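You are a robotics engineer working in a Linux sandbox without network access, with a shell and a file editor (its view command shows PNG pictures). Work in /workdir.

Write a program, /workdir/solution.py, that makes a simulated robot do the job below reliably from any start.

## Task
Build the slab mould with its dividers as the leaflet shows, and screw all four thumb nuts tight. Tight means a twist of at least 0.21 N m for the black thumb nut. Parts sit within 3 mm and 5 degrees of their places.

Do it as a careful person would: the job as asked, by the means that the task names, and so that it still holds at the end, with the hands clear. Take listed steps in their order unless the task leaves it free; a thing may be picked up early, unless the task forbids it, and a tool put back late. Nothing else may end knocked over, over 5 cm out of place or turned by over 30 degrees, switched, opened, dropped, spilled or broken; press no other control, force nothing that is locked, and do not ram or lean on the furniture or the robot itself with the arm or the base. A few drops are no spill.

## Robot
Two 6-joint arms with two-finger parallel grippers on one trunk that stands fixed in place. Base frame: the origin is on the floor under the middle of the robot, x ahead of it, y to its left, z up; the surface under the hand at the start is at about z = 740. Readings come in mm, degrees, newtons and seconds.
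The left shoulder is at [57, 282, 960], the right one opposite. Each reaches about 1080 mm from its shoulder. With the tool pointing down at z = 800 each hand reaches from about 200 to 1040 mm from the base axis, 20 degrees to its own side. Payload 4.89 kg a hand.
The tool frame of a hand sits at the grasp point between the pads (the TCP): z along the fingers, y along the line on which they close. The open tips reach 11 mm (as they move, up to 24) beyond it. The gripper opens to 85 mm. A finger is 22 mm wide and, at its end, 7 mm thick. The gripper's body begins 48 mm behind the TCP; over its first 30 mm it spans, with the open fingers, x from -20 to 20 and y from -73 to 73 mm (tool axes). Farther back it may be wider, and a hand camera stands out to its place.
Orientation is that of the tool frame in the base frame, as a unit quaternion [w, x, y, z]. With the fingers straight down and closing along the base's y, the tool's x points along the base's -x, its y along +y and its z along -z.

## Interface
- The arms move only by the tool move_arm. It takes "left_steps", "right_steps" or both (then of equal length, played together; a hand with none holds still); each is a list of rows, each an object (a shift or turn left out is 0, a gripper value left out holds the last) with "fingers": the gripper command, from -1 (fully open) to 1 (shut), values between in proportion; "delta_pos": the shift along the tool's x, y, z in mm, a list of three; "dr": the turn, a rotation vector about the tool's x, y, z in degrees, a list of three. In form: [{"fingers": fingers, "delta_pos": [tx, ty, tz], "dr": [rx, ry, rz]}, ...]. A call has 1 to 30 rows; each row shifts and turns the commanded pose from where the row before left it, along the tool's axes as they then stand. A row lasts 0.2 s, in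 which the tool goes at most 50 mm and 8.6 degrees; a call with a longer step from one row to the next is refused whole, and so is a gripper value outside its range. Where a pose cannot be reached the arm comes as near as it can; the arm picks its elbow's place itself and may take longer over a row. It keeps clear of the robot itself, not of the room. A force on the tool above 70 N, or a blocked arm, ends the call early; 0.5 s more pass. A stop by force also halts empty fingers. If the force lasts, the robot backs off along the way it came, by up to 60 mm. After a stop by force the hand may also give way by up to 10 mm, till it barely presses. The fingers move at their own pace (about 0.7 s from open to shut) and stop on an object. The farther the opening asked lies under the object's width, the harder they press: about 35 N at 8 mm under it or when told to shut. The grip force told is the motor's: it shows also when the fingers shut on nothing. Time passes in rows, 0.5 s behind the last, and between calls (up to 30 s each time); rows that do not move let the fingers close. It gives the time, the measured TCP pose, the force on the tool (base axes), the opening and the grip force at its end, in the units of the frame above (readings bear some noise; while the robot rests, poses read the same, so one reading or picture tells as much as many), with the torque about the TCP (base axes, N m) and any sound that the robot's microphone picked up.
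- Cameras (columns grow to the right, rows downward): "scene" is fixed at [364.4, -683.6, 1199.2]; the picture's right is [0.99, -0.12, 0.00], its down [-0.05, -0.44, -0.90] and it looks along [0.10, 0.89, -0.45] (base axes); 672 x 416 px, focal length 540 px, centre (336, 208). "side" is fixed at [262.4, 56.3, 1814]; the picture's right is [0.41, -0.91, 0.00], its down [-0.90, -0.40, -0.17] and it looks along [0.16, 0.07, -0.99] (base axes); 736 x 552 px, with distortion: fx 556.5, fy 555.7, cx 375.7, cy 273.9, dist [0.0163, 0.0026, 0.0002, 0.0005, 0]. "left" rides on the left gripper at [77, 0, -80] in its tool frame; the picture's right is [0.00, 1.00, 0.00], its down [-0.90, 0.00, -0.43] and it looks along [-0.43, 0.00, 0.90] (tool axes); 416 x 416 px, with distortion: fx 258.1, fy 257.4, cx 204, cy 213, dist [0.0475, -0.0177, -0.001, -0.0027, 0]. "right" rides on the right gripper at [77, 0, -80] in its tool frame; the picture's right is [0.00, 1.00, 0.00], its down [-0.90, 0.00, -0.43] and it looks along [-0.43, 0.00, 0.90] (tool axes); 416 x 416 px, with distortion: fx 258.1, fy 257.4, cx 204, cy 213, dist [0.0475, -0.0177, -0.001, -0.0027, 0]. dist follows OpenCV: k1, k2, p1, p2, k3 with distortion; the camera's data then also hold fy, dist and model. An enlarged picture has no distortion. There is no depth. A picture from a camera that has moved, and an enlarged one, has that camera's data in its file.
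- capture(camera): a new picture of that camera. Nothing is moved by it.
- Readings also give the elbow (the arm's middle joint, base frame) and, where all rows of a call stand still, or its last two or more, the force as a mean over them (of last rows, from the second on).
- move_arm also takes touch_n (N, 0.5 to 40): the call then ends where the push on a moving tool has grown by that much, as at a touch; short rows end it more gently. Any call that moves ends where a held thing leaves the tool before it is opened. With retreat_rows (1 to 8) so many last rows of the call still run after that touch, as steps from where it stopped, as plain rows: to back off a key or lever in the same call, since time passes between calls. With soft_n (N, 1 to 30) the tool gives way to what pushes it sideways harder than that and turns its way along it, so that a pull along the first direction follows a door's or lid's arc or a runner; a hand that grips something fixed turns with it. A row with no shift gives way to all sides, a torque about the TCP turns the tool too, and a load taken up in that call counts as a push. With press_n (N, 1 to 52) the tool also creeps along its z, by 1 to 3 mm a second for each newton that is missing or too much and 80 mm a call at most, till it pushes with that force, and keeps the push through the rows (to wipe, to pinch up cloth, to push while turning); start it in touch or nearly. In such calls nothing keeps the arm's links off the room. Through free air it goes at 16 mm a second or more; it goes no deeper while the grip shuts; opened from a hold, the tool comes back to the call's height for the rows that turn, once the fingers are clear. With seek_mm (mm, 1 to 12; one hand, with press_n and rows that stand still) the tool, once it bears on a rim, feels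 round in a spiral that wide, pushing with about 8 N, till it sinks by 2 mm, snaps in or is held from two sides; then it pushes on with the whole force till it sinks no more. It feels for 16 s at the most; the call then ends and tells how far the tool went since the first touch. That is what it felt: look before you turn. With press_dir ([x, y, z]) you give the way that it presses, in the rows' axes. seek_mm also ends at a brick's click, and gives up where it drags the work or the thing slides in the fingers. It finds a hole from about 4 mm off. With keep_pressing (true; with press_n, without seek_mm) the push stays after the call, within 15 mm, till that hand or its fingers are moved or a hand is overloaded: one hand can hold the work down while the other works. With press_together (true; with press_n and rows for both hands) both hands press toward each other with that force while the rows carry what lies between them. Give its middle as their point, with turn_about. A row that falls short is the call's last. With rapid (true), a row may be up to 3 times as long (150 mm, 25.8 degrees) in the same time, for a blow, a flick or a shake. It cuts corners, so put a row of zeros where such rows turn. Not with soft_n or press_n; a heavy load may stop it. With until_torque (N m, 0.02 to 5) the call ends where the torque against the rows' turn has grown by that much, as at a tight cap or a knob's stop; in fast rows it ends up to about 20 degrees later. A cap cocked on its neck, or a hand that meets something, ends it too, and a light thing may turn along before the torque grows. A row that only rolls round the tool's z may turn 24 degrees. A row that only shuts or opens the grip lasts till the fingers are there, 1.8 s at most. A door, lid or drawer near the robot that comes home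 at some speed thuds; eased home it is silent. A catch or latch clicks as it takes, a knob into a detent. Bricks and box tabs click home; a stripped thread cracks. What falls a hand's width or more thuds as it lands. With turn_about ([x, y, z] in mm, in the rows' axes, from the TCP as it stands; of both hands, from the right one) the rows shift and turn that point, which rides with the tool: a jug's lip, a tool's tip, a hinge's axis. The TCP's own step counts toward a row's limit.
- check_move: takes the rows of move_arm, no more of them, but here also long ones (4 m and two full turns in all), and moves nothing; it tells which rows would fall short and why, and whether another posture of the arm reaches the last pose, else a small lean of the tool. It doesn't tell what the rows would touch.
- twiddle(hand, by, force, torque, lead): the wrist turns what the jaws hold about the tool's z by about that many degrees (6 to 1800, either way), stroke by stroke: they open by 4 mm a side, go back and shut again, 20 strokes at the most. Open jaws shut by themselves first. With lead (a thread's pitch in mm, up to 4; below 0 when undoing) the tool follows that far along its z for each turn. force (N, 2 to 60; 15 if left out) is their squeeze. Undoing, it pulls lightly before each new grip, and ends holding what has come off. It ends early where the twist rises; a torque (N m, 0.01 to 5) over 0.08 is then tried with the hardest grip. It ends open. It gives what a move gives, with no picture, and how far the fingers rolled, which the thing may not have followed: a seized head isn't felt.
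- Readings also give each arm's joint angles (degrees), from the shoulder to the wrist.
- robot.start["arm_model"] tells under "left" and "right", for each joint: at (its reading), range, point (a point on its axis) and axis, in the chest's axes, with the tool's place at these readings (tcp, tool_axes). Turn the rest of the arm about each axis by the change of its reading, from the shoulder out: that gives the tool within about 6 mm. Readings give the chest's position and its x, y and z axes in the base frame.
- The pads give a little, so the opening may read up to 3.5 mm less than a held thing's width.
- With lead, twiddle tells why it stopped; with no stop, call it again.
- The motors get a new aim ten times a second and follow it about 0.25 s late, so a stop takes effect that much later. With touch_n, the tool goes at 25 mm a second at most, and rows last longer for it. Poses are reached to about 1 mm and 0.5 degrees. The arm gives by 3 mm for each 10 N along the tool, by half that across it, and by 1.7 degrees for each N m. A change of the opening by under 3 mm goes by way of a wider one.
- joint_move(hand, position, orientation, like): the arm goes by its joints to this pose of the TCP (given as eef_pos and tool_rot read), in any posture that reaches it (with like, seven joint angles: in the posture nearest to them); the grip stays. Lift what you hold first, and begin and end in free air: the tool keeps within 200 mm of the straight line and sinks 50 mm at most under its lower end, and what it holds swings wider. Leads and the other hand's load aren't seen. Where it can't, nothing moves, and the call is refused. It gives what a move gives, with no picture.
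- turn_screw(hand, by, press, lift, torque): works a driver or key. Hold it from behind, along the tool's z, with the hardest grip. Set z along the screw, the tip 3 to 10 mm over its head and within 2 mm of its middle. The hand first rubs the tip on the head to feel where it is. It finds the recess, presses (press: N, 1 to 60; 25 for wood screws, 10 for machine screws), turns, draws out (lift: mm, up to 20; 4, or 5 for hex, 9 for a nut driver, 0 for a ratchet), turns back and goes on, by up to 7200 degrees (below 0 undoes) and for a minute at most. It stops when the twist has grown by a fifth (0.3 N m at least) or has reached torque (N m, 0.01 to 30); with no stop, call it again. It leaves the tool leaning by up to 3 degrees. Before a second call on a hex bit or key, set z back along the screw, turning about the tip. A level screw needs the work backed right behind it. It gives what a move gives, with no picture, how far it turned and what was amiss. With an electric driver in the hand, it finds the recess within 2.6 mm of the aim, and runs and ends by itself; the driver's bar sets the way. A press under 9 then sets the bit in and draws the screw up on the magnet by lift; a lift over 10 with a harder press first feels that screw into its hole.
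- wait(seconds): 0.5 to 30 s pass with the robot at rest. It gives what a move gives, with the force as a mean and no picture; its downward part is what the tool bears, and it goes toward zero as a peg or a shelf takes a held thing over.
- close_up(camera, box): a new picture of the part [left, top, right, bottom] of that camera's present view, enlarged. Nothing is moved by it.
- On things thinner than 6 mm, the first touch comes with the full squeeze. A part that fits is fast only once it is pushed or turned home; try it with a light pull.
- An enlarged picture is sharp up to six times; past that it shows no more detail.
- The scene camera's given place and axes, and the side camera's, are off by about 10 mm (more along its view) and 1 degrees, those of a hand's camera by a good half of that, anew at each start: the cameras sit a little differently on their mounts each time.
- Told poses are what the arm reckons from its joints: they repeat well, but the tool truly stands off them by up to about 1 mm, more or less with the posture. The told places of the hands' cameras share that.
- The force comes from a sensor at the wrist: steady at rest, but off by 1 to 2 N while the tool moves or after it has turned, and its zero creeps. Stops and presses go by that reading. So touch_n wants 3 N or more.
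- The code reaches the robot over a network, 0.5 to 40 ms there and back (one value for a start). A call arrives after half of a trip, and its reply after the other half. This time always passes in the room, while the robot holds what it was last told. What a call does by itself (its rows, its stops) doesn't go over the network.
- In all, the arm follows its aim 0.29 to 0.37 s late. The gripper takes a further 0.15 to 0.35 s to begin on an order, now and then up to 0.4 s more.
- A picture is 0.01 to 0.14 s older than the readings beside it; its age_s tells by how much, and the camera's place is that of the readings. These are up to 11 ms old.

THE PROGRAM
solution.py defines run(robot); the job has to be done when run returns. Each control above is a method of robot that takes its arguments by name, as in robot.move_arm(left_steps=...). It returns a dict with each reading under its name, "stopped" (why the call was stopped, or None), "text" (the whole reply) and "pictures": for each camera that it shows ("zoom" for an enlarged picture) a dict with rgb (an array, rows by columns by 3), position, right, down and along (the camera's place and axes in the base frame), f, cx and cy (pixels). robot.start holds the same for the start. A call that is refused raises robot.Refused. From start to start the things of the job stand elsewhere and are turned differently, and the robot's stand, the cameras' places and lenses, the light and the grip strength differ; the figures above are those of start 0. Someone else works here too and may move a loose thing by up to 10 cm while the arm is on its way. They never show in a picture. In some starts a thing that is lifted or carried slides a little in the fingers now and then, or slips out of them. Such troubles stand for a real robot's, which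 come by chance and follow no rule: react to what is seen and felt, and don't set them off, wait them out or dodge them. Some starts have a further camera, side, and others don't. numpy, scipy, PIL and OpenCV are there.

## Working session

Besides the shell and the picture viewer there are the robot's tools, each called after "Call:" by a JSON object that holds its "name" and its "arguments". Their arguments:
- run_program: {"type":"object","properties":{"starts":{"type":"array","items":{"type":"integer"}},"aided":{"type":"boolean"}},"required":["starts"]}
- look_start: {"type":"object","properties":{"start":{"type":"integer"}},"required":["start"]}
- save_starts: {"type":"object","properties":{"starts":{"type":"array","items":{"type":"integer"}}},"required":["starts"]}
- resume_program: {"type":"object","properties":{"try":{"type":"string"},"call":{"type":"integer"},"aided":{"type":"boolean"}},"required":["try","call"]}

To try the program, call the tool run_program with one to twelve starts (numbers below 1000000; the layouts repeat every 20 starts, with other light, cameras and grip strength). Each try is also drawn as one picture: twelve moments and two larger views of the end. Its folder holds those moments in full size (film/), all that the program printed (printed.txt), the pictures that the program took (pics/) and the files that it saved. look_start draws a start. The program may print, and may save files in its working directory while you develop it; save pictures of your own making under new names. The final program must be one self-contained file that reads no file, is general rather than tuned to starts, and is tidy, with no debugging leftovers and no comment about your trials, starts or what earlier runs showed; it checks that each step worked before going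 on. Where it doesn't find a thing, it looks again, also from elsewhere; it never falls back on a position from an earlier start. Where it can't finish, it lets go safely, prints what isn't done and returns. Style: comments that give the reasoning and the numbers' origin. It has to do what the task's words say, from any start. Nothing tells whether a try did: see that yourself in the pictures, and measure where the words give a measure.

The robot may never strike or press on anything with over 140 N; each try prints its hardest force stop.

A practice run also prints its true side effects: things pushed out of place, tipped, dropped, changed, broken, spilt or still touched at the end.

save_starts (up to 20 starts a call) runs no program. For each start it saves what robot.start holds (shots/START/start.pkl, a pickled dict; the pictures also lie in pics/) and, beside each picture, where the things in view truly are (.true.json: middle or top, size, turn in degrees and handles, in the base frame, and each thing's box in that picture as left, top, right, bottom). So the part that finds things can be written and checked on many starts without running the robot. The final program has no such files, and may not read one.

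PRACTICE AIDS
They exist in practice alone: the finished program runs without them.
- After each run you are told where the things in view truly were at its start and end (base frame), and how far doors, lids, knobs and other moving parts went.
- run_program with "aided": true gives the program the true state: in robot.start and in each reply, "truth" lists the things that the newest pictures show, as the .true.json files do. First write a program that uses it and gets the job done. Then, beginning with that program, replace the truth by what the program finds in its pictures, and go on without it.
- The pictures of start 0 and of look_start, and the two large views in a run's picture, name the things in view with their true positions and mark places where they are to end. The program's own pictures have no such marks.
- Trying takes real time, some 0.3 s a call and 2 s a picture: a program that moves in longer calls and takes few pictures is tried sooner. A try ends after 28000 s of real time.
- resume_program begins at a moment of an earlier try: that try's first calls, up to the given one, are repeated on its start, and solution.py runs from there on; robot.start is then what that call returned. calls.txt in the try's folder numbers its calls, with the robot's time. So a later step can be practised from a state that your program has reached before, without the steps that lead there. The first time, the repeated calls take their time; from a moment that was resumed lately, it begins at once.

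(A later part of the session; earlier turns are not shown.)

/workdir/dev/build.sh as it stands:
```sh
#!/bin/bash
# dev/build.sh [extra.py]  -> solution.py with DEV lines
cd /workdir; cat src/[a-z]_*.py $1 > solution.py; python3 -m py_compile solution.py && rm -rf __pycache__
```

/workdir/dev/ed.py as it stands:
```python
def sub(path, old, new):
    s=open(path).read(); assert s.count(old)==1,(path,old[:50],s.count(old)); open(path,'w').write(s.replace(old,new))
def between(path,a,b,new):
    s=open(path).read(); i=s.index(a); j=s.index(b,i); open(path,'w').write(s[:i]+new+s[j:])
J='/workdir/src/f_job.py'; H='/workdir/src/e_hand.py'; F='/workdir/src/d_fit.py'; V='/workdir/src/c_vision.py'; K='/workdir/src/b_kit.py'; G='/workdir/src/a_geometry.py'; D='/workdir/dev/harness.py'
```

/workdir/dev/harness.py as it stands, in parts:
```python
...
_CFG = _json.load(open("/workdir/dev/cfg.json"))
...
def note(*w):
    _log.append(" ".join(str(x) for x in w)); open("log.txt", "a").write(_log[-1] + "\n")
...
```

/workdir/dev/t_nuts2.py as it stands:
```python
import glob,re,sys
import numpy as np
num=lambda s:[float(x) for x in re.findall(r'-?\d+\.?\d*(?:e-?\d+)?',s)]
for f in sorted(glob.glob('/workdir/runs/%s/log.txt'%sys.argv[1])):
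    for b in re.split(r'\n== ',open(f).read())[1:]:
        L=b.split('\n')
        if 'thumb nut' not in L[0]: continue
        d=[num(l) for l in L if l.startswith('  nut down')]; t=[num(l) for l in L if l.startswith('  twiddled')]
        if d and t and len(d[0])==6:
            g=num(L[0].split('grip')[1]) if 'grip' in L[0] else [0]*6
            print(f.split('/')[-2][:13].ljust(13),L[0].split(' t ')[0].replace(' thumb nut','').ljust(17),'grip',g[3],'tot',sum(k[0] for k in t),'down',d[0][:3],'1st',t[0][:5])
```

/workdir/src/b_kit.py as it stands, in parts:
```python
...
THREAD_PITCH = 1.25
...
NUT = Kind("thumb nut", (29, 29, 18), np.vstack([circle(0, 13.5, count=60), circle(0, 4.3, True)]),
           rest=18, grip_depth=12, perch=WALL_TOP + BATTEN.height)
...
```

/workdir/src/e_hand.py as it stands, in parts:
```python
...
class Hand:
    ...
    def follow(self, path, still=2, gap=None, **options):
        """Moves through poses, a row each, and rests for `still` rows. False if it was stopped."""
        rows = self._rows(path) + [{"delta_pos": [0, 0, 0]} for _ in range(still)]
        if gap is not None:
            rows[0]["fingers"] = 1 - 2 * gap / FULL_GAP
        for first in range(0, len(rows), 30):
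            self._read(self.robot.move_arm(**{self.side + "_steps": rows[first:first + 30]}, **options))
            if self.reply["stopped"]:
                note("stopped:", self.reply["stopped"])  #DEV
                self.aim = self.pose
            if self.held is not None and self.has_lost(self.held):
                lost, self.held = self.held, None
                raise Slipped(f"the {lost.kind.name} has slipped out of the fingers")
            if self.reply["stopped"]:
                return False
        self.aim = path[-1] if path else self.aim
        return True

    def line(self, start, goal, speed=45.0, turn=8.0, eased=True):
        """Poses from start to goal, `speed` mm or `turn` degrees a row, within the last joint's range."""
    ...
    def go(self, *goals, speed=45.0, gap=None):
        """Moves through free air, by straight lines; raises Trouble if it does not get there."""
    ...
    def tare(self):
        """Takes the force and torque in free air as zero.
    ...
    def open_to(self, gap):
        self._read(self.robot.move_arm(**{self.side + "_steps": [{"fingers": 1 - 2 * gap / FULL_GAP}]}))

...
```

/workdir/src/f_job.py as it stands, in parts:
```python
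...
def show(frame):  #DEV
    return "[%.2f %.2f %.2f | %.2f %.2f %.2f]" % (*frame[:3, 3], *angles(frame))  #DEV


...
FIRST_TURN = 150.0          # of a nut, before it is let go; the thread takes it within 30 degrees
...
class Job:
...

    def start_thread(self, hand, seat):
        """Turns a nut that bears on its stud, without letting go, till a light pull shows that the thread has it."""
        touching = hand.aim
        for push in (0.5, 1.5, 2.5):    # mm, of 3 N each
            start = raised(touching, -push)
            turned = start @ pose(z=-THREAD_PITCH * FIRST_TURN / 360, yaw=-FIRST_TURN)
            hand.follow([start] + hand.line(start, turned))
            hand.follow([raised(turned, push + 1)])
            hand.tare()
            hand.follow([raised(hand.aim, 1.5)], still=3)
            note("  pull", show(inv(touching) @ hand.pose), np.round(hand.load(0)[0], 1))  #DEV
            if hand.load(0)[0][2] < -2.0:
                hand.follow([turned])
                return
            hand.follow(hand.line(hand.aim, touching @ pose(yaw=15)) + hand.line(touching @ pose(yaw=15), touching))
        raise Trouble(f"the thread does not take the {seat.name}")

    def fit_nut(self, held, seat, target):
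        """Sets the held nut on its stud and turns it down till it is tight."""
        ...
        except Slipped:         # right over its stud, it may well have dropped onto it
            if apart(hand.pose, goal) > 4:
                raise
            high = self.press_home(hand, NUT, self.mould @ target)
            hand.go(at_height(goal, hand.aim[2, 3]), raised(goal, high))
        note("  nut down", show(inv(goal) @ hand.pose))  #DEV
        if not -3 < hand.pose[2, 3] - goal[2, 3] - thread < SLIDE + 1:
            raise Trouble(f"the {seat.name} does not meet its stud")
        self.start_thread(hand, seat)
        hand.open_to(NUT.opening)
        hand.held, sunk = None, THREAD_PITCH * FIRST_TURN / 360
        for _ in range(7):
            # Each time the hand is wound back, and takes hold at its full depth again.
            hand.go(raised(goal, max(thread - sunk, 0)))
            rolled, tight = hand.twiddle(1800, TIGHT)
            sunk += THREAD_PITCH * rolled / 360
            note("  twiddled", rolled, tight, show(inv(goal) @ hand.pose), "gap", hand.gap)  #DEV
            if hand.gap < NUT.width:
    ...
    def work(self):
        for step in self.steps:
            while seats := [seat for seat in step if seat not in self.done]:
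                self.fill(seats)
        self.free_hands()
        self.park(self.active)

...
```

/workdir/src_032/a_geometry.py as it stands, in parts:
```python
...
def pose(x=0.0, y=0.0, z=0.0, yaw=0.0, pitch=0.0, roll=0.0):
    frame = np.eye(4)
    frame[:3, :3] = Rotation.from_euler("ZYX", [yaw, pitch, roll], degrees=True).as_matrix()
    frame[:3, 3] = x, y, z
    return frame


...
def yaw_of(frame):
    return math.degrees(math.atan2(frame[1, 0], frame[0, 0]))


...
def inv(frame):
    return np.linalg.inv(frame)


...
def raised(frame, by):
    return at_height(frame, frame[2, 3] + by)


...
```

```bash
cd /workdir && cat dev/x_nut2.py; for s in 0 1 2; do echo "--- $s"; grep -v "guide\|sight\|align\|inspect\|  nut \[\|boss\|saved\|guesses\|stud score\|missed" runs/030_start$s/log.txt | cut -c1-170 | head -50; done
```

```text
L=_layout(job) if job.home is not None else None
job.use(job.left); job.survey()
L=_layout(job)
kind=NUT
def take(seats):
    hand,shape,place=job.find_part(seats)
    hand,place,(grip,seat,target)=job.find_way(hand,place,seats,0)
    job.locate_seat(hand,grip,seat,target)
    held=job.pick(hand,kind,place,grip)
    return hand,held,seat,target
if L<4:
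    hand,held,seat,target=take(job.steps[5 if L%2==0 else 7])
    spot=apply(job.mould,seat.place[:3,3])
    goal=pose(*spot,85)@inv(held.in_hand)
    def rep(w): note("@@",w,show(inv(goal)@hand.pose),"F",np.round(hand.force-hand.zero[0],1),"T",np.round(hand.torque-hand.zero[1],2),hand.gap,hand.reply["time"])
    trials=[(30,0,0,0),(60,0,0,0),(120,0,0,0),(170,0,0,0),(170,0,0,1),(170,1.0,0,1),(90,0,1.0,0),(90,0,0,2),(170,1.5,0,0)]
    for turn,dx,dy,deeper in trials:
        note("@@ TRIAL",turn,dx,dy,deeper)
        job.line_up(held,seat,shifted(goal,dx,dy))
        hand.feel_down(goal[2,3]+2,1.0); hand.follow([],still=3); rep("down")
        z0=hand.aim[2,3]
        if deeper: hand.follow([raised(hand.aim,-deeper)],still=3); rep("deeper")
        start=hand.aim
        n=math.ceil(turn/15)
        hand.follow([start@pose(0,0,-1.25*k/n*turn/360,-turn*k/n) for k in range(1,n+1)],still=3); rep("turned")
        hand.follow([raised(hand.aim,0.2)],still=0,touch_n=20); hand.follow([],still=3); rep("cleared")
        caught=hand.feel(at_height(hand.aim,z0+5),1.0,7); hand.follow([],still=3); rep("pull %s"%caught)
        if caught:
            hand.follow([raised(hand.aim,-1)])
            cur=hand.aim; back=turn+40; n=math.ceil(back/15)
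            hand.follow([cur@pose(0,0,1.25*k/n*back/360,back*k/n) for k in range(1,n+1)],still=3); rep("back")
            c2=hand.feel(at_height(hand.aim,z0+12),1.0,10); hand.follow([],still=3); rep("off %s"%c2)
            if c2:
                hand._read(robot.twiddle(hand=hand.side,by=-500,force=15,lead=-1.25)); hand.aim=hand.pose; rep("undone "+str(hand.reply["stopped"]))
                hand.open_to(0)
        hand.go(at_height(hand.aim,z0+15),speed=10)
else:
    rng=np.random.default_rng(L)
    for k in range(4):
        hand,held,seat,target=take(job.steps[5+k])
        job.guesses[NUT].pop(0)
        o=held.origin[:3,3]
        job.move(hand,pose(o[0],o[1],job.carry_height(held)))
        d=rng.normal(size=2); d*=40/np.linalg.norm(d)
        path=hand.line(hand.aim,shifted(hand.aim,*d),speed=[8,15,25,8][k],eased=False)
        hand.held=None
        hand.follow(path,gap=33,still=10)
        hand.go(hand.over((o[0],o[1],job.table),400,pitch=12),gap=FULL_GAP)
        r=robot.capture(camera=hand.side)
        for t in r.get("truth",[]):
            if "nut" in t["name"]: note("@@ nut",k,np.round(o),t["centre"],t["tilt"],t["foot_top_z"])
    robot.capture(camera="scene")
    _save(job)
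--- 0
mould [518.68 170.79 757.00 | 88.43 0.00 0.00] along 1.00 across 1.00 g 1.22
calib [-6.61 0.78 9.76 | -0.22 0.26 -0.28] [523.82 163.78 755.88 | 88.68 0.00 0.00] 0.085 0
mould [519.55 164.90 755.88 | 88.38 0.00 0.00] along 1.00 across 1.00 g 0.54
calib [1.79 5.52 2.52 | -0.44 -0.14 0.11] [524.60 164.73 757.43 | 88.79 0.00 0.00] 0.084 0
  fits [304.27 79.46 756.88 | 0.00 0.00 0.00] along 1.00 across 1.00 g -0.01 [(np.float64(1.0), np.float64(1.0), 757)]
  in hand [-0.68 0.03 -12.72 | 0.00 0.23 0.00]
@@ TRIAL 30 0 0 0
stopped: stopped in row 18 (left hand): the force on the tool changed by as much as was asked; the commanded pose now lies on the row's line, as far along as the tool got
@@ down [0.15 0.12 7.10 | 0.06 0.07 0.01] F [-0.4 -0.6  1.1] T [ 0.1  -0.09  0.  ] 29.2 193.0
@@ turned [0.06 0.02 7.00 | -30.23 -0.06 -0.12] F [ 0.   0.7 -0.2] T [-0.09 -0.04 -0.05] 29.2 194.6
@@ cleared [0.16 0.02 7.00 | -30.23 -0.06 -0.12] F [0.6 0.  0.2] T [-0.04  0.02 -0.03] 29.2 196.7
@@ pull False [-0.13 -0.00 11.00 | -30.23 -0.06 -0.12] F [-0.7 -0.8 -4.7] T [-0.04  0.   -0.06] 29.2 199.5
@@ TRIAL 60 0 0 0
@@ down [-0.18 0.20 1.70 | -0.27 -0.01 0.09] F [-0.4  0.  -0.1] T [ 0.03 -0.05 -0.01] 29.2 223.0
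@@ turned [-0.32 0.59 1.80 | -60.04 0.24 0.30] F [-2.7  2.8  0.7] T [-0.31 -0.08 -0.09] 29.2 225.1
@@ cleared [-0.30 0.39 1.80 | -60.04 0.13 0.27] F [-1.1  0.2  3.3] T [ 0.01 -0.01  0.01] 29.2 227.1
@@ pull False [-0.18 0.40 5.90 | -59.71 0.26 0.19] F [ 0.1  0.6 -0.4] T [-0.1   0.01 -0.01] 29.2 230.2
@@ TRIAL 120 0 0 0
@@ down [-0.07 0.01 1.20 | -0.19 0.07 0.01] F [ 0.1 -0.6 -0.4] T [0.05 0.03 0.01] 29.2 253.5
@@ turned [-0.49 1.48 3.10 | -120.28 0.64 -0.08] F [-7.4  7.2  2.5] T [-0.7   0.01 -0.12] 28.8 256.3
@@ cleared [-0.05 -0.09 3.30 | -120.53 0.43 -0.01] F [-1.9  0.5  7.3] T [0.09 0.03 0.03] 28.8 258.3
@@ pull False [0.05 0.02 5.50 | -120.17 0.14 -0.16] F [ 0.4 -0.7  0.1] T [0.11 0.06 0.01] 28.8 261.4
@@ TRIAL 170 0 0 0
@@ down [-0.26 -0.11 0.40 | -0.11 -0.09 0.01] F [ 0.3 -0.1  0.7] T [ 0.    0.02 -0.02] 28.8 283.3
@@ turned [-0.59 0.36 2.80 | -170.38 0.27 -0.18] F [-3.9 10.  -0.9] T [-1.1  -0.13 -0.25] 28.3 286.9
@@ cleared [-0.47 0.07 2.90 | -170.38 0.18 -0.10] F [-0.1  0.2  5.2] T [0.1  0.1  0.01] 28.3 289.0
@@ pull False [-0.16 0.10 5.90 | -170.06 0.11 -0.19] F [ 0.3  0.  -0.6] T [0.01 0.03 0.  ] 28.3 292.0
@@ TRIAL 170 0 0 1
@@ down [-0.06 0.01 1.60 | -0.19 -0.17 0.10] F [ 0.3 -0.4  0.8] T [ 0.1  -0.01  0.01] 28.3 315.3
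@@ deeper [-0.16 -0.10 1.50 | -0.19 -0.33 0.11] F [-0.5 -0.2  3.8] T [ 0.07 -0.02  0.02] 28.3 316.7
@@ turned [-0.13 -0.30 2.80 | -170.06 0.34 -0.10] F [-3.7  9.6 -1.4] T [-1.07 -0.17 -0.25] 28.3 320.4
@@ cleared [-0.03 -0.39 2.80 | -170.06 0.34 -0.10] F [-1.1 -0.2  6.9] T [ 0.14 -0.04  0.02] 28.3 322.4
@@ pull False [-0.02 -0.29 6.40 | -170.06 0.18 -0.10] F [0.2 0.1 0. ] T [-0.01  0.03 -0.03] 28.3 325.6
@@ TRIAL 170 1.0 0 1
@@ down [-0.37 -1.12 1.20 | 0.06 0.15 0.08] F [-0.4 -1.3  1.9] T [-0.07 -0.04  0.02] 28.3 347.5
@@ deeper [-0.58 -1.04 -0.10 | 0.06 0.31 0.08] F [-0.6 -2.5  0.5] T [-0.12 -0.02  0.03] 28.3 348.9
@@ turned [-1.30 0.30 0.41 | -170.38 -0.21 -0.36] F [-6.   7.2 -6.5] T [-1.28 -0.16 -0.22] 28.3 352.5
@@ cleared [-1.40 0.29 -0.89 | -170.38 -0.46 -0.29] F [-2.9 -2.7  0.2] T [-0.08  0.1   0.03] 28.3 354.6
@@ pull False [-0.15 -1.11 6.10 | -170.06 -0.22 -0.20] F [ 0.7 -0.3  0.5] T [0.04 0.08 0.02] 28.3 357.8
@@ TRIAL 90 0 1.0 0
@@ down [0.52 0.16 0.90 | 0.06 -0.17 0.10] F [ 0.3 -0.5  0.4] T [0.09 0.03 0.  ] 28.3 381.1
@@ turned [0.63 0.07 2.10 | -90.04 -0.10 0.00] F [-2.   4.   0.5] T [-0.54 -0.07 -0.14] 28.3 383.6
@@ cleared [0.73 0.08 2.10 | -90.04 -0.10 0.00] F [-0.5 -0.7  4. ] T [0.04 0.05 0.01] 28.3 385.6
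@@ pull False [0.73 0.28 6.10 | -89.70 0.01 -0.11] F [ 0.3 -0.4 -0.4] T [0.06 0.03 0.  ] 28.3 388.6
@@ TRIAL 90 0 0 2
@@ down [-0.17 0.10 1.30 | 0.22 0.14 -0.08] F [ 0.  -0.7 -0.3] T [0.14 0.02 0.01] 28.3 415.6
@@ deeper [-0.17 -0.10 -0.80 | 0.22 0.14 -0.08] F [-0.1 -0.4 -0.5] T [0.09 0.01 0.  ] 28.3 417.0
@@ turned [0.12 1.23 -1.70 | -90.04 0.23 -0.12] F [-4.4  5.  -3.7] T [-0.57  0.03 -0.1 ] 28.3 419.5
@@ cleared [0.12 1.23 -1.70 | -90.04 0.12 -0.12] F [-3.2 -0.1  0.5] T [0.04 0.1  0.04] 28.3 421.5
@@ pull False [0.05 0.02 5.40 | -90.16 0.00 -0.11] F [ 0.  -0.7  0. ] T [ 0.09  0.   -0.01] 28.3 425.2
--- 1
mould [616.17 114.09 757.00 | 93.03 0.00 0.00] along 1.00 across 1.00 g -0.91
calib [2.50 -1.15 -4.59 | -0.45 0.30 -0.13] [614.97 118.75 756.93 | 93.53 0.00 0.00] 0.059 0
mould [617.98 116.88 756.93 | 93.67 0.00 0.00] along 1.00 across 1.00 g -0.83
calib [6.23 -1.02 -6.50 | -0.16 -0.40 0.24] [614.41 119.57 757.87 | 93.78 0.00 0.00] 0.096 0
  fits [414.28 18.07 758.87 | 0.00 0.00 0.00] along 1.00 across 1.00 g -0.01 [(np.float64(1.0), np.float64(1.0), 759)]
  in hand [-0.07 -0.03 -12.63 | 0.00 0.23 0.00]
@@ TRIAL 30 0 0 0
@@ down [-0.44 0.06 2.30 | 0.06 -0.01 0.09] F [0.6 0.1 2.6] T [-0.05  0.16  0.02] 28.4 193.2
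@@ turned [-0.53 -0.15 2.20 | -30.23 -0.01 0.04] F [-0.6  0.2  3. ] T [-0.06 -0.11  0.06] 28.4 194.9
@@ cleared [-0.53 -0.15 2.20 | -30.23 -0.01 0.04] F [ 0.1 -0.2  2.6] T [-0.02 -0.02  0.02] 28.4 197.1
@@ pull False [-0.53 0.05 5.00 | -30.23 0.05 -0.32] F [ 0.6 -0.3 -4.8] T [-0.06  0.   -0.01] 28.4 200.1
@@ TRIAL 60 0 0 0
@@ down [-0.15 0.08 1.30 | 0.06 0.55 -0.18] F [ 0.2 -0.1  0.4] T [0.   0.03 0.  ] 28.8 223.0
@@ turned [0.16 0.01 1.30 | -59.82 0.34 -0.15] F [-2.3  0.7  1.2] T [-0.1  -0.3   0.02] 28.8 225.1
@@ cleared [0.16 0.01 1.30 | -59.82 0.34 -0.15] F [ 0.2 -0.1 -0.1] T [0.02 0.03 0.  ] 28.8 227.3
@@ pull False [0.19 -0.09 6.30 | -59.82 0.34 -0.15] F [-0.2 -0.4 -0.5] T [ 0.05 -0.04  0.  ] 28.8 230.5
@@ TRIAL 120 0 0 0
@@ down [0.01 -0.60 1.00 | 0.06 0.31 0.08] F [0.  0.1 0.1] T [-0.02 -0.01  0.  ] 28.8 250.3
@@ turned [-0.02 -0.31 -0.30 | -119.70 0.11 -0.27] F [-4.7  1.9  2.2] T [-0.24 -0.6   0.05] 28.8 253.2
@@ cleared [-0.01 -0.40 -0.20 | -119.69 -0.00 -0.23] F [ 0.  -0.1 -0.3] T [0.02 0.   0.  ] 28.8 255.4
@@ pull False [0.08 -0.10 5.00 | -119.69 -0.00 -0.23] F [ 0.4 -0.1 -0.6] T [0.01 0.05 0.  ] 28.8 258.6
@@ TRIAL 170 0 0 0
@@ down [0.07 -0.10 1.70 | -0.43 0.05 -0.32] F [ 0.7 -0.1  0.3] T [0.01 0.12 0.  ] 28.8 281.1
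@@ turned [0.07 -0.10 1.30 | -170.06 -0.08 0.29] F [-5.8  2.6  3.1] T [-0.34 -0.74  0.07] 28.8 284.8
@@ cleared [0.07 -0.10 1.30 | -170.06 -0.08 0.29] F [0.2 0.  0. ] T [0.   0.03 0.  ] 28.8 287.0
@@ pull False [0.16 0.21 6.70 | -170.06 -0.08 0.29] F [-0.1  0.2 -0.7] T [-0.01 -0.01 -0.01] 28.8 290.2
@@ TRIAL 170 0 0 1
@@ down [0.27 -0.08 1.50 | -0.27 0.14 -0.08] F [ 0.   0.1 -0.4] T [0. 0. 0.] 28.8 312.8
@@ deeper [0.26 -0.08 0.50 | -0.27 0.14 -0.08] F [ 0.   0.1 -0.4] T [ 0.01  0.   -0.01] 28.8 314.3
@@ turned [0.36 -0.07 0.30 | -170.06 -0.00 0.38] F [-6.6  2.7  2.9] T [-0.34 -0.84  0.06] 28.8 318.0
@@ cleared [0.26 -0.08 0.30 | -170.06 -0.00 0.38] F [ 0.  -0.2  0. ] T [ 0.04 -0.01  0.01] 28.8 320.2
@@ pull False [0.08 0.00 6.70 | -170.06 -0.00 0.38] F [ 0.2  0.1 -0.5] T [ 0.01  0.03 -0.01] 28.8 323.6
@@ TRIAL 170 1.0 0 1
@@ down [0.26 -1.08 1.60 | -0.51 0.06 -0.16] F [-0.2  0.   0.4] T [ 0.   -0.03  0.  ] 28.4 346.2
@@ deeper [0.06 -1.20 0.60 | -0.51 0.06 -0.16] F [0.  0.  0.3] T [-0.03  0.02  0.  ] 28.4 347.7
@@ turned [0.06 -1.20 0.50 | -170.06 -0.08 0.29] F [-6.8  2.6  3. ] T [-0.35 -0.88  0.06] 28.4 351.4
@@ cleared [0.05 -1.10 0.50 | -170.06 -0.08 0.29] F [-0.2 -0.3  0.2] T [ 0.03 -0.02  0.  ] 28.4 353.6
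@@ pull False [0.17 -0.99 6.90 | -170.06 -0.08 0.29] F [ 0.2  0.4 -0.4] T [-0.06  0.03 -0.01] 28.4 357.0
@@ TRIAL 90 0 1.0 0
@@ down [1.08 -0.21 1.40 | -0.11 0.29 -0.41] F [-0.4 -0.1  0.8] T [ 0.01 -0.05  0.01] 28.4 379.5
@@ turned [0.96 -0.02 0.60 | -89.81 -0.56 0.02] F [-3.2  1.4  2. ] T [-0.18 -0.41  0.04] 28.4 382.0
@@ cleared [0.86 -0.03 0.60 | -90.27 -0.57 -0.09] F [-0.2 -0.2  0.3] T [ 0.03 -0.04  0.  ] 28.4 384.2
@@ pull False [0.97 0.08 6.10 | -90.27 -0.45 -0.09] F [-0.2  0.4  0.1] T [-0.05 -0.04 -0.01] 28.4 387.4
@@ TRIAL 90 0 0 2
@@ down [-0.49 0.56 1.00 | 0.06 -0.11 -0.31] F [0.1 0.  0.2] T [ 0.01  0.02 -0.01] 28.4 411.0
@@ deeper [-0.52 0.76 -1.10 | 0.06 -0.11 -0.31] F [0.1 0.3 0.3] T [-0.02  0.02  0.  ] 28.4 412.5
@@ turned [-0.21 0.68 -1.70 | -89.70 -0.22 0.01] F [-3.4  2.   1.6] T [-0.22 -0.43  0.02] 28.4 415.0
@@ cleared [-0.31 0.67 -1.60 | -89.70 -0.22 0.01] F [0.  0.3 0.3] T [-0.01  0.    0.  ] 28.4 417.2
@@ pull False [-0.39 0.76 5.70 | -89.70 -0.22 0.01] F [-0.1 -0.1 -0.2] T [ 0.02 -0.01  0.  ] 28.4 420.8
@@ TRIAL 170 1.5 0 0
--- 2
mould [631.86 88.92 757.00 | 81.05 0.00 0.00] along 1.00 across 1.00 g -1.12
calib [2.16 -1.79 -5.23 | -0.17 0.12 -0.36] [632.87 91.69 756.43 | 81.22 0.00 0.00] 0.092 0
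mould [632.31 82.06 756.43 | 81.00 0.00 0.00] along 1.00 across 1.00 g -0.29
calib [4.84 4.37 -3.18 | -0.03 0.58 0.30] [633.45 91.28 758.50 | 81.14 0.00 0.00] 0.089 0
  fits [428.16 -5.92 757.43 | 0.00 0.00 0.00] along 1.00 across 1.00 g 0.00 [(np.float64(1.0), np.float64(1.0), 757)]
  in hand [-0.64 0.20 -11.97 | 0.00 -0.00 0.00]
@@ TRIAL 30 0 0 0
stopped: stopped in row 20 (left hand): the force on the tool changed by as much as was asked; the commanded pose now lies on the row's line, as far along as the tool got
@@ down [-0.53 0.01 7.00 | 0.06 -0.09 -0.24] F [-0.4 -0.2  0.6] T [ 0.02 -0.09  0.02] 29.2 190.3
@@ turned [-0.60 -0.40 6.90 | -29.87 0.05 -0.10] F [-1.3 -2.  -0.7] T [ 0.18 -0.37  0.  ] 29.2 192.0
@@ cleared [-0.60 -0.40 6.90 | -29.87 -0.00 0.00] F [ 0.2 -0.1  0.4] T [-0.1  -0.14  0.  ] 29.2 194.0
@@ pull False [-0.58 -0.60 10.60 | -29.87 -0.00 0.26] F [-0.3 -0.6 -5. ] T [-0.04  0.02  0.02] 29.2 196.8
@@ TRIAL 60 0 0 0
stopped: stopped in row 12 (left hand): the force on the tool changed by as much as was asked; the commanded pose now lies on the row's line, as far along as the tool got
@@ down [-0.44 0.11 13.80 | 0.06 0.32 -0.01] F [-2.6 -3.1 -1.7] T [-0.1   0.06 -0.03] 29.2 218.5
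@@ turned [-0.25 0.23 13.70 | -60.18 0.34 0.07] F [-1.6 -5.1 -2.1] T [ 0.46  0.02 -0.03] 29.2 220.5
@@ cleared [-0.25 0.23 13.80 | -60.04 0.36 -0.04] F [-1.3 -1.8 -0.1] T [-0.08  0.16  0.  ] 29.2 222.5
@@ pull False [-0.35 0.22 18.20 | -60.18 0.34 0.07] F [-1.6 -1.3 -0.5] T [-0.06  0.05 -0.01] 29.2 225.5
@@ TRIAL 120 0 0 0
stopped: stopped in row 7 (left hand): the force on the tool changed by as much as was asked; the commanded pose now lies on the row's line, as far along as the tool got
@@ down [-0.30 -0.38 18.70 | 0.06 -0.06 0.41] F [-0.8 -3.2 -2. ] T [ 0.07  0.35 -0.01] 28.3 242.8
@@ turned [-0.04 0.15 17.40 | -120.17 0.36 0.37] F [-2.  -9.5 -5.9] T [1.14 0.   0.03] 28.3 245.6
@@ cleared [0.27 -0.02 18.30 | -120.17 0.36 0.01] F [-0.9 -1.8 -0.8] T [0.08 0.25 0.03] 28.8 247.7
@@ pull False [-0.13 0.04 23.40 | -120.06 0.29 0.15] F [-1.2 -2.8 -2.7] T [0.26 0.08 0.06] 28.8 250.7
@@ TRIAL 170 0 0 0
stopped: stopped in row 9 (left hand): the force on the tool changed by as much as was asked; the commanded pose now lies on the row's line, as far along as the tool got
@@ down [-0.75 0.19 17.60 | -0.03 0.01 0.16] F [-1.5 -2.4 -2. ] T [-0.06  0.19 -0.04] 28.3 269.7
@@ turned [-0.65 0.20 17.40 | -169.89 -0.17 0.15] F [ -4.6 -12.1  -5.9] T [ 1.38 -0.41  0.01] 28.3 273.3
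@@ cleared [-0.65 0.20 17.30 | -169.81 -0.09 0.24] F [-1.1 -1.5 -1.3] T [-0.03  0.12  0.01] 28.3 275.4
@@ pull False [-0.87 0.48 23.10 | -170.22 -0.09 0.24] F [-3.  -2.5 -1.6] T [-0.09  0.01  0.01] 28.3 278.4
@@ TRIAL 170 0 0 1
stopped: stopped in row 9 (left hand): the force on the tool changed by as much as was asked; the commanded pose now lies on the row's line, as far along as the tool got
@@ down [-0.24 0.13 17.00 | 0.06 -0.07 0.25] F [-2.  -2.4 -1.6] T [ 0.16 -0.04 -0.04] 28.3 300.3
@@ deeper [-0.01 -0.25 16.30 | 0.06 -0.07 0.25] F [-0.1 -1.   0.2] T [ 0.23 -0.04 -0.04] 28.3 301.7
@@ turned [-0.04 0.15 16.10 | -170.38 0.16 0.17] F [ -3.7 -10.9  -5.8] T [ 1.5  -0.59 -0.01] 28.3 305.3
@@ cleared [-0.04 0.15 16.10 | -170.38 0.16 0.17] F [-0.3 -0.4  0. ] T [ 0.09 -0.04  0.01] 28.3 307.4
@@ pull False [-0.68 0.59 22.20 | -170.06 0.07 0.25] F [-2.5 -3.4 -2.2] T [ 0.11  0.01 -0.02] 28.3 310.6
@@ TRIAL 170 1.0 0 1
stopped: stopped in row 10 (left hand): the held thing left the tool; the commanded pose is now the measured one
Traceback (most recent call last):
  File "solution.py", line 1830, in run
    exec(open(_CFG["exec"]).read(), dict(globals(), job=job, robot=robot))
    ~~~~^^^^^^^^^^^^^^^^^^^^^^^^^^^^^^^^^^^^^^^^^^^^^^^^^^^^^^^^^^^^^^^^^^
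  File "<string>", line 19, in <module>
  File "solution.py", line 1482, in line_up
    self.move(hand, start)
    ~~~~~~~~~^^^^^^^^^^^^^
  File "solution.py", line 1028, in move
    hand.travel(at_height(stop, max(stop[2, 3], over)), over)
    ~~~~~~~~~~~^^^^^^^^^^^^^^^^^^^^^^^^^^^^^^^^^^^^^^^^^^^^^^
```

```bash
cd /workdir && grep -v "guide\|sight\|align\|inspect\|saved\|guesses\|stud score\|missed" runs/029_start65/log.txt | tail -32 | cut -c1-170; python3 dev/t_nuts2.py '029*' | cut -c1-170 | head -50; sed -n '/def fit_nut/,/the order of work/p' src_029/f_job.py
```

```text
  fits [705.05 -60.07 759.45 | 0.00 0.00 0.00] along 0.90 across 0.79 g -0.00 [(np.float64(0.9), np.float64(0.79), 759)]
== far right thumb nut right t 1918.5 grip [0.00 0.00 12.00 | 0.00 0.00 0.00]
!!TRUE new place black thumb nut [652.0, -64.0, 749.0] yaw 141.0 tilt 0 call 1004 t 1940.9
!! failure: the thumb nut is no longer where it was seen
  fits [651.54 -63.72 759.45 | 0.00 0.00 0.00] along 1.00 across 0.98 g -0.01 [(np.float64(1.0), np.float64(0.98), 759)]
== far right thumb nut right t 1947.4 grip [0.00 0.00 12.00 | 60.00 0.00 0.00]
  in hand [-0.07 0.01 -11.65 | 0.00 0.14 0.00]
stopped: stopped in row 17 (right hand): the force on the tool changed by as much as was asked; the commanded pose now lies on the row's line, as far along as the tool go
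  nut down [-0.11 -0.43 7.50 | -0.04 -0.19 -0.07]
  twiddled 150.0 False [4.08 0.04 9.09 | 30.13 -0.03 -0.14] gap 0.0
Traceback (most recent call last):
  File "solution.py", line 1832, in run
    job.work()
    ~~~~~~~~^^
  File "solution.py", line 1704, in work
    self.fill(seats)
    ~~~~~~~~~^^^^^^^
  File "solution.py", line 1690, in fill
    if (seat := self.attempt(seats, number)) is not None:
                ~~~~~~~~~~~~^^^^^^^^^^^^^^^
  File "solution.py", line 1818, in _wrapped
    return _attempt(self, *a)
  File "solution.py", line 1674, in attempt
    return self.attempt_standing(hand, place, seats, skip=number // 2)
           ~~~~~~~~~~~~~~~~~~~~~^^^^^^^^^^^^^^^^^^^^^^^^^^^^^^^^^^^^^^
  File "solution.py", line 1637, in attempt_standing
    self.fit_nut(held, seat, target)
    ~~~~~~~~~~~~^^^^^^^^^^^^^^^^^^^^
  File "solution.py", line 1598, in fit_nut
    raise GiveUp(f"the {seat.name} does not run down its thread and come tight")
<run_path>.GiveUp: the far right thumb nut does not run down its thread and come tight

029_start30   far left left     grip 0.0 tot 2161.0 down [0.51, -0.22, 6.9] 1st [340.0, -0.08, -0.38, 5.9, -160.14]
029_start30   near left left    grip 45.0 tot 2105.0 down [-0.2, 0.25, 7.2] 1st [340.0, -0.13, 0.19, 6.0, -160.0]
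029_start30   far right left    grip 0.0 tot 2143.0 down [0.05, 0.31, 7.1] 1st [340.0, 0.58, 0.06, 6.0, -159.89]
029_start39   far left right    grip 0.0 tot 2126.0 down [0.3, 0.03, 7.4] 1st [340.0, -0.22, 0.19, 6.3, -159.89]
029_start39   near left right   grip 0.0 tot 2106.0 down [0.32, 0.46, 7.3] 1st [340.0, 0.05, 0.13, 6.5, -159.79]
029_start39   far right right   grip 0.0 tot 2140.0 down [0.25, 0.79, 7.5] 1st [340.0, -0.13, 0.55, 6.4, -160.21]
029_start39   near right right  grip 0.0 tot 2331.0 down [0.22, 0.42, 7.5] 1st [340.0, -0.61, 0.74, 8.5, -160.05]
029_start41   far left left     grip 0.0 tot 2152.0 down [-0.08, 0.27, 7.4] 1st [340.0, -0.08, 0.37, 6.3, -159.89]
029_start41   near left left    grip 0.0 tot 2152.0 down [-0.32, 0.42, 7.1] 1st [340.0, -1.18, -0.05, 6.29, -159.56]
029_start41   far right right   grip 0.0 tot 2144.0 down [-0.74, 0.15, 7.5] 1st [340.0, -0.84, 0.14, 6.4, -159.73]
029_start41   near right right  grip 0.0 tot 2144.0 down [-0.29, 0.33, 7.4] 1st [340.0, -0.82, 0.58, 6.2, -160.21]
029_start54   far left left     grip 0.0 tot 2151.0 down [-0.34, 0.21, 7.4] 1st [340.0, -0.34, 0.21, 6.3, -159.89]
029_start54   near left left    grip 0.0 tot 2382.0 down [0.16, 0.23, 7.0] 1st [340.0, -1.8, -0.44, 10.1, -159.89]
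029_start54   far right left    grip 0.0 tot 2139.0 down [-0.18, -0.26, 7.7] 1st [340.0, -0.88, -0.32, 6.5, -160.21]
029_start54   near right left   grip 0.0 tot 2141.0 down [0.12, 0.36, 7.0] 1st [340.0, -0.56, 0.2, 5.9, -160.14]
029_start60   far left left     grip 0.0 tot 2129.0 down [0.1, -0.11, 7.6] 1st [340.0, -1.1, -0.01, 6.39, -160.3]
029_start60   near left left    grip 0.0 tot 2140.0 down [0.11, 0.42, 7.4] 1st [340.0, -1.37, 0.09, 6.7, -160.62]
029_start60   far right right   grip 0.0 tot 2146.0 down [0.42, 0.69, 7.3] 1st [340.0, -1.78, 0.6, 6.1, -160.3]
029_start60   near right right  grip 0.0 tot 2133.0 down [-0.16, -0.15, 7.7] 1st [340.0, -0.17, -0.05, 6.8, -159.79]
029_start63   far left left     grip 0.0 tot 2125.0 down [0.29, 0.02, 7.3] 1st [340.0, 0.28, 0.12, 6.1, -160.05]
029_start63   near left left    grip 0.0 tot 2150.0 down [-0.45, 0.07, 7.3] 1st [340.0, 0.04, 0.21, 6.4, -159.73]
029_start63   far right left    grip 0.0 tot 2140.0 down [-0.01, 0.09, 7.3] 1st [340.0, 0.38, 0.22, 6.4, -160.05]
029_start63   near right right  grip 0.0 tot 2323.0 down [0.08, 0.18, 7.5] 1st [340.0, 1.37, 0.29, 8.4, -159.89]
029_start65   far left left     grip 0.0 tot 2125.0 down [-0.13, -0.43, 7.4] 1st [340.0, -0.17, -0.03, 6.5, -159.79]
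029_start65   near left left    grip 0.0 tot 2155.0 down [-0.15, -0.33, 7.5] 1st [340.0, 0.57, -0.57, 6.6, -159.79]
029_start65   far right right   grip 60.0 tot 150.0 down [-0.11, -0.43, 7.5] 1st [150.0, 4.08, 0.04, 9.09, 30.13]
029_start69   far left left     grip 0.0 tot 2150.0 down [-0.43, -0.39, 7.4] 1st [340.0, 0.71, 0.31, 6.6, -160.3]
029_start69   near left left    grip 0.0 tot 2144.0 down [-0.35, 0.05, 7.4] 1st [340.0, 0.49, -0.38, 6.3, -160.21]
029_start69   far right right   grip 0.0 tot 2167.0 down [-0.96, 0.38, 7.6] 1st [340.0, -0.78, 0.5, 6.6, -159.72]
029_start69   near right left   grip 0.0 tot 2416.0 down [0.06, -0.05, 9.2] 1st [340.0, 0.57, -0.1, 8.5, -160.05]
029_start71   far left left     grip 0.0 tot 2151.0 down [0.03, -0.13, 7.5] 1st [340.0, -0.49, 0.02, 6.6, -159.79]
029_start71   near left left    grip 0.0 tot 2151.0 down [-0.84, 0.01, 7.3] 1st [340.0, -1.43, -0.14, 6.2, -159.72]
029_start71   far right left    grip 0.0 tot 2140.0 down [-0.39, -0.42, 7.3] 1st [340.0, 0.3, -0.26, 6.5, -160.21]
029_start71   near right left   grip 0.0 tot 2141.0 down [-0.45, 0.01, 7.2] 1st [340.0, -0.67, 0.19, 6.0, -160.05]
029_start72   far left right    grip 0.0 tot 2123.0 down [-0.07, -0.24, 7.6] 1st [340.0, 0.75, -0.37, 6.9, -160.05]
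029_start72   near left right   grip 0.0 tot 2103.0 down [0.55, 0.64, 7.3] 1st [340.0, 0.07, 0.4, 6.4, -160.05]
029_start72   far right right   grip 0.0 tot 2163.0 down [-0.36, 0.19, 7.6] 1st [340.0, 0.24, 0.24, 6.7, -159.89]
029_start72   near right right  grip 0.0 tot 2143.0 down [-0.07, 0.22, 7.4] 1st [340.0, -0.64, -0.13, 6.4, -159.79]
029_start75   far left right    grip 0.0 tot 2126.0 down [-0.12, 0.21, 6.9] 1st [340.0, -0.28, 0.9, 6.1, -159.89]
029_start75   near left right   grip 0.0 tot 2106.0 down [-0.44, -0.23, 7.0] 1st [340.0, -1.54, -0.23, 6.2, -160.21]
029_start75   far right right   grip 0.0 tot 2151.0 down [0.11, -0.39, 6.7] 1st [340.0, -1.38, -0.52, 5.6, -160.05]
029_start75   near right right  grip 0.0 tot 2326.0 down [0.01, 0.61, 7.4] 1st [340.0, -0.27, 0.49, 9.5, -160.3]
029_start76   far left left     grip 0.0 tot 2146.0 down [-0.27, -0.15, 7.4] 1st [340.0, -0.36, -0.26, 6.4, -160.21]
029_start76   near left left    grip 0.0 tot 2403.0 down [-0.25, 0.5, 7.2] 1st [340.0, -0.83, 0.25, 8.2, -160.05]
029_start76   far right right   grip 0.0 tot 2138.0 down [0.14, 0.41, 7.1] 1st [340.0, -0.71, -0.06, 6.2, -159.79]
029_start76   near right right  grip 0.0 tot 2144.0 down [-0.17, 0.28, 7.2] 1st [340.0, -0.07, 0.29, 6.4, -159.73]
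    def fit_nut(self, held, seat, target):
        """Sets the held nut on its stud and turns it down till it is tight."""
        hand, thread = held.hand, seat.ledges[0] - 1    # the stud's chamfer enters without turning
        goal = self.mould @ target @ inv(held.in_hand)
        try:
            self.line_up(held, seat, goal)
            hand.feel_down(goal[2, 3] + 2, 1.0)
        except Slipped:         # right over its stud, it may well have dropped onto it
            if apart(hand.pose, goal) > 4:
                raise
            high = self.press_home(hand, NUT, self.mould @ target)
            hand.go(at_height(goal, hand.aim[2, 3]), raised(goal, high))
        note("  nut down", show(inv(goal) @ hand.pose))  #DEV
        if not -3 < hand.pose[2, 3] - goal[2, 3] - thread < SLIDE + 1:
            raise Trouble(f"the {seat.name} does not meet its stud")
        hand.held, sunk = None, 0.0
        # Nearly a turn starts the thread; then the fingers take hold at their full depth again.
        for by in [340] + [1800] * 7:
            rolled, tight = hand.twiddle(by, TIGHT)
            sunk += THREAD_PITCH * rolled / 360
            note("  twiddled", rolled, tight, show(inv(goal) @ hand.pose), "gap", hand.gap)  #DEV
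            if hand.gap < NUT.width:
                break
            if tight and sunk > thread - 2:
                hand.go(raised(hand.aim, NUT.grip_depth + 10), speed=15)
                return
            hand.go(raised(goal, max(thread - sunk, 0)))
        raise GiveUp(f"the {seat.name} does not run down its thread and come tight")

    # ------------------------------------------------------------------------ the order of work
```

```bash
cd /workdir && grep -h "!! failure" runs/02[489]_*/log.txt | sed 's/[0-9]\+/N/g' | sort | uniq -c | sort -rn; grep -B3 -A1 "slipped out" runs/02[489]_*/log.txt | grep -v "align\|sight" | cut -c1-190 | head -90
```

```text
     15 !! failure: the short divider N does not go in
     10 !! failure: neither hand finds a way to take the thumb nut
      9 !! failure: the left arm cannot reach [N. N. N.]
      9 !! failure: no loose short divider is to be seen
      9 !! failure: neither hand finds a way to take the batten
      8 !! failure: the fingers missed the long wall
      7 !! failure: the batten is no longer where it was seen
      7 !! failure: no loose thumb nut is to be seen
      7 !! failure: no loose short wall is to be seen
      6 !! failure: the right arm cannot reach [N. N. N.]
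      4 !! failure: the thumb nut is no longer where it was seen
      4 !! failure: the short divider has slipped out of the fingers
      4 !! failure: the long wall has slipped out of the fingers
      3 !! failure: the thumb nut has slipped out of the fingers
      3 !! failure: the seat of the short divider N is not to be seen
      2 !! failure: the short wall has slipped out of the fingers
      2 !! failure: the right arm was stopped on its way: stopped in row N (left hand): the arm was blocked (arm near the other arm); the commanded pose is now the measured one
      2 !! failure: the left arm was stopped on its way: stopped in row N (left hand): the held thing left the tool; the commanded pose is now the measured one
      2 !! failure: the left arm was stopped on its way: stopped in row N (left hand): the arm was blocked (arm near the other arm); the commanded pose is now the measured one
      1 !! failure: the seat of the far long wall is not to be seen
      1 !! failure: the right arm was stopped on its way: stopped in row N (right hand): the held thing left the tool; the commanded pose is now the measured one
      1 !! failure: the long divider has slipped out of the fingers
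      1 !! failure: the batten has slipped out of the fingers
runs/024_start20/log.txt-  in hand [0.21 0.36 4.22 | 0.00 0.10 0.00]
runs/024_start20/log.txt:!! failure: the long divider has slipped out of the fingers
runs/024_start20/log.txt-stopped: stopped in row 1 (right hand): the held thing left the tool; the commanded pose is now the measured one
--
runs/024_start22/log.txt-   stud score 0.76 contrast 1.00 spread 6.1
runs/024_start22/log.txt-  guide off [-0.2  0.1  0. ]
runs/024_start22/log.txt-stopped: stopped in row 10 (right hand): the held thing left the tool; the commanded pose is now the measured one
runs/024_start22/log.txt:!! failure: the short divider has slipped out of the fingers
runs/024_start22/log.txt-#### saved at call 680 done 8 t 1008.8
--
runs/024_start27/log.txt-  in hand [0.02 0.13 4.03 | -180.00 0.28 0.00]
runs/024_start27/log.txt-stopped: stopped in row 9 (right hand): the held thing left the tool; the commanded pose is now the measured one
runs/024_start27/log.txt:!! failure: the short divider has slipped out of the fingers
runs/024_start27/log.txt-#### saved at call 662 done 8 t 966.2
--
runs/024_start32/log.txt-   stud score 0.74 contrast 1.00 spread 7.3
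runs/024_start32/log.txt-  guide off [ 0.07 -0.39  0.  ]
runs/024_start32/log.txt-stopped: stopped in row 7 (right hand): the held thing left the tool; the commanded pose is now the measured one
runs/024_start32/log.txt:!! failure: the thumb nut has slipped out of the fingers
runs/024_start32/log.txt-#### saved at call 907 done 13 t 1511.9
--
runs/024_start33/log.txt-  in hand [-0.34 0.02 8.18 | 0.00 -0.01 0.00]
runs/024_start33/log.txt-stopped: stopped in row 8 (left hand): the held thing left the tool; the commanded pose is now the measured one
runs/024_start33/log.txt:!! failure: the short wall has slipped out of the fingers
runs/024_start33/log.txt-#### saved at call 352 done 3 t 504.2
--
runs/028_start22/log.txt-  in hand [-0.20 -0.02 7.23 | 0.00 0.19 0.00]
runs/028_start22/log.txt:!! failure: the long wall has slipped out of the fingers
runs/028_start22/log.txt-stopped: stopped in row 1 (left hand): the held thing left the tool; the commanded pose is now the measured one
--
runs/028_start27/log.txt-  in hand [-0.63 -0.53 -11.74 | 0.00 -0.11 0.00]
runs/028_start27/log.txt-stopped: stopped in row 9 (left hand): the held thing left the tool; the commanded pose is now the measured one
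runs/028_start27/log.txt:!! failure: the thumb nut has slipped out of the fingers
runs/028_start27/log.txt-#### saved at call 1046 done 15 t 2079.8
--
runs/028_start30/log.txt-  in hand [-0.46 0.14 8.12 | 0.00 0.15 0.00]
runs/028_start30/log.txt-stopped: stopped in row 9 (left hand): the held thing left the tool; the commanded pose is now the measured one
runs/028_start30/log.txt:!! failure: the long wall has slipped out of the fingers
runs/028_start30/log.txt-#### saved at call 233 done 1 t 273.6
--
runs/028_start33/log.txt-  in hand [-0.19 0.22 8.49 | 0.00 -0.22 0.00]
runs/028_start33/log.txt-stopped: stopped in row 8 (left hand): the held thing left the tool; the commanded pose is now the measured one
runs/028_start33/log.txt:!! failure: the short wall has slipped out of the fingers
runs/028_start33/log.txt-#### saved at call 371 done 3 t 525.7
--
runs/028_start41/log.txt-  in hand [-0.61 0.02 7.67 | 180.00 0.21 0.00]
runs/028_start41/log.txt-stopped: stopped in row 10 (left hand): the held thing left the tool; the commanded pose is now the measured one
runs/028_start41/log.txt:!! failure: the long wall has slipped out of the fingers
runs/028_start41/log.txt-#### saved at call 173 done 0 t 177.0
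--
runs/028_start44/log.txt-  in hand [0.00 -0.50 -13.15 | 180.00 0.01 0.00]
runs/028_start44/log.txt-stopped: stopped in row 9 (left hand): the held thing left the tool; the commanded pose is now the measured one
runs/028_start44/log.txt:!! failure: the batten has slipped out of the fingers
runs/028_start44/log.txt-#### saved at call 887 done 11 t 1436.8
--
runs/029_start30/log.txt-  in hand [-0.17 0.13 -11.66 | 0.00 0.11 0.00]
runs/029_start30/log.txt:!! failure: the thumb nut has slipped out of the fingers
runs/029_start30/log.txt-stopped: stopped in row 1 (left hand): the held thing left the tool; the commanded pose is now the measured one
--
runs/029_start72/log.txt-  in hand [-0.11 -0.10 3.31 | -180.00 -0.20 0.00]
runs/029_start72/log.txt-stopped: stopped in row 9 (right hand): the held thing left the tool; the commanded pose is now the measured one
runs/029_start72/log.txt:!! failure: the short divider has slipped out of the fingers
runs/029_start72/log.txt-#### saved at call 519 done 6 t 851.0
--
runs/029_start75/log.txt-  in hand [-0.24 0.03 7.66 | -180.00 0.12 0.00]
runs/029_start75/log.txt-stopped: stopped in row 9 (left hand): the held thing left the tool; the commanded pose is now the measured one
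runs/029_start75/log.txt:!! failure: the long wall has slipped out of the fingers
runs/029_start75/log.txt-#### saved at call 226 done 1 t 316.9
--
runs/029_start76/log.txt-  in hand [0.24 0.20 4.02 | 180.00 0.09 0.00]
runs/029_start76/log.txt-stopped: stopped in row 8 (right hand): the held thing left the tool; the commanded pose is now the measured one
runs/029_start76/log.txt:!! failure: the short divider has slipped out of the fingers
runs/029_start76/log.txt-#### saved at call 613 done 8 t 978.2
```

```bash
cd /workdir && cat dev/x_nut.py; grep -rh "twiddle " runs/*/log.txt | grep -i "rose" | head -3 | cut -c1-900; grep -rl "twiddle " runs/*/log.txt runs/*/printed.txt | head
```

```text
seats = job.steps[4][1:]
kind = BATTEN
guess = job.guesses_for(kind).pop(0)
hand = job.use(job.left)
place = job.inspect(hand, kind, guess)
turn, seat, target = job.choose_grip(hand, kind, place, seats)
held = job.pick(hand, kind, place, turn)
job.lift(held)
for k, off in enumerate(((1.2,0,0),(0,1.2,0),(-.5,0,1.2))):
    place = job.measure_seat(held, seat, target)
    held.measure()
    t = hand.reply["time"]
    ok = job.insert(held, seat, place @ pose(off[0], off[1], 0, math.degrees(2*off[2]/kind.length)))
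    note("@@ offset", off, "ok", ok, "time", round(hand.reply["time"]-t,1))
    hand.aim = hand.pose
    if k < 2: job.lift(held)
job.release(held)
job.check(hand, seat, target)
kind = NUT; seat = job.steps[5][3]; target = seat.place
place = job.inspect(hand, NUT, job.guesses_for(NUT).pop(2))
held = job.pick(hand, NUT, place, 0)
job.lift(held)
target = inv(job.mould) @ pose(*(job.mould @ seat.place)[:3,3])
place = job.measure_seat(held, seat, target)
goal = place @ inv(held.in_hand)
start = raised(goal, 12)
hand.travel(start, over=job.carry_height(held))
hand.align(start, apply(held.in_hand, [(0, 0, -NUT.height)]), 0.3)
hand.tare()
def rep(w): note("@@", w, show(inv(goal) @ hand.pose), *[np.round(a,2) for a in hand.load()], hand.gap, hand.reply["time"], hand.reply["left_joint angles"][-1])
hand.feel_down(goal[2, 3] - 2, 1.0, 4); hand.follow([], still=3); rep("down")
hand.zoom(apply(hand.pose, [0,0,-12]), 30)
for by in (90, 180, 360, 720, 1800, 1800):
    hand._read(robot.twiddle(hand=hand.side, by=by, force=15, torque=0.3, lead=1.25))
    rep("tw %d" % by)
    hand.zoom(apply(hand.pose, [0,0,-12]), 30)
    if hand.reply["stopped"]: break
   [550] twiddle time: 861.6 | fingers rolled: 1.0 | strokes: 2 | stopped: the twist at the wrist rose to the torque asked for {'stopped': 'the twist at the wrist rose to the torque asked for', 'time': 861.6, 'fingers rolled': 1.0, 'strokes': 2}
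runs/017_start2/log.txt
runs/018_start2/log.txt
```

```bash
cd /workdir && cat > /tmp/e2.py <<'EOF'
exec(open('/workdir/dev/ed.py').read())
between(J,'    def start_thread(self, hand, seat):','    def fit_nut(','')
sub(J,'''        self.start_thread(hand, seat)
''','''        # The thread must have the nut before the fingers first let go, so they give it its first turn.
        start = raised(hand.aim, -0.5)      # 1.5 N more
        hand.follow([start] + hand.line(start, start @ pose(z=-THREAD_PITCH * FIRST_TURN / 360, yaw=-FIRST_TURN)))
''')
sub(H,'''                lost, self.held = self.held, None
''','''                lost, self.held = self.held, None
                self.open_to(lost.kind.opening)     # else the robot stops the next move for the same loss
''')
EOF
python3 /tmp/e2.py; cat > dev/x_tight.py <<'EOF'
job.steps=[job.steps[0],job.steps[4],*job.steps[5:]]
_CFG["cap"]=1050
_fit=Job.fit_nut
count=[0]
def fit(self,held,seat,target):
    _fit(self,held,seat,target)
    hand=held.hand; goal=self.mould@target@inv(held.in_hand); count[0]+=1
    def rep(w):
        note("@@",w,"aim %.1f"%yaw_of(inv(goal)@hand.aim),show(inv(goal)@hand.pose),np.round(hand.force-hand.zero[0],1),np.round(hand.torque-hand.zero[1],2),hand.gap,hand.reply[hand.side+"_grip_force"],hand.reply.get("sound",""))
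    hand.go(raised(goal,22),goal); hand.tare(); rep("tare")
    if count[0]==1:
        for a in (-40,-80,-120,-170):
            hand.follow(hand.line(hand.aim,goal@pose(yaw=a)),still=3); rep("air")
        hand.go(goal); hand.tare(); rep("tare")
    r=robot.capture(camera=hand.side)
    note("@@ truth",[t for t in r["truth"] if "nut" in t["name"] and np.linalg.norm(np.array(t["centre"])-hand.pose[:3,3])<40])
    hand.open_to(0); hand.follow([],still=3); rep("grip")
    n=0
    for k in range(24):
        hand.follow([hand.aim@pose(yaw=-1.0 if k>7 else -0.55)],still=3); rep("turn")
        n+=(hand.torque-hand.zero[1])[2]>(0.45 if count[0]==1 else 0.7)
        if n>1: break
    r=robot.capture(camera=hand.side)
    note("@@ truth",[t["yaw"] for t in r["truth"] if "nut" in t["name"] and np.linalg.norm(np.array(t["centre"])-hand.pose[:3,3])<40])
    hand.open_to(NUT.opening); hand.follow([],still=3); rep("open"); hand.go(raised(hand.aim,22))
    if count[0]==2: raise SystemExit
Job.fit_nut=fit
job.work()
EOF
echo '{"exec":"/workdir/dev/x_tight.py"}' > dev/cfg.json; dev/build.sh dev/harness.py
```

```text
(no output)
```

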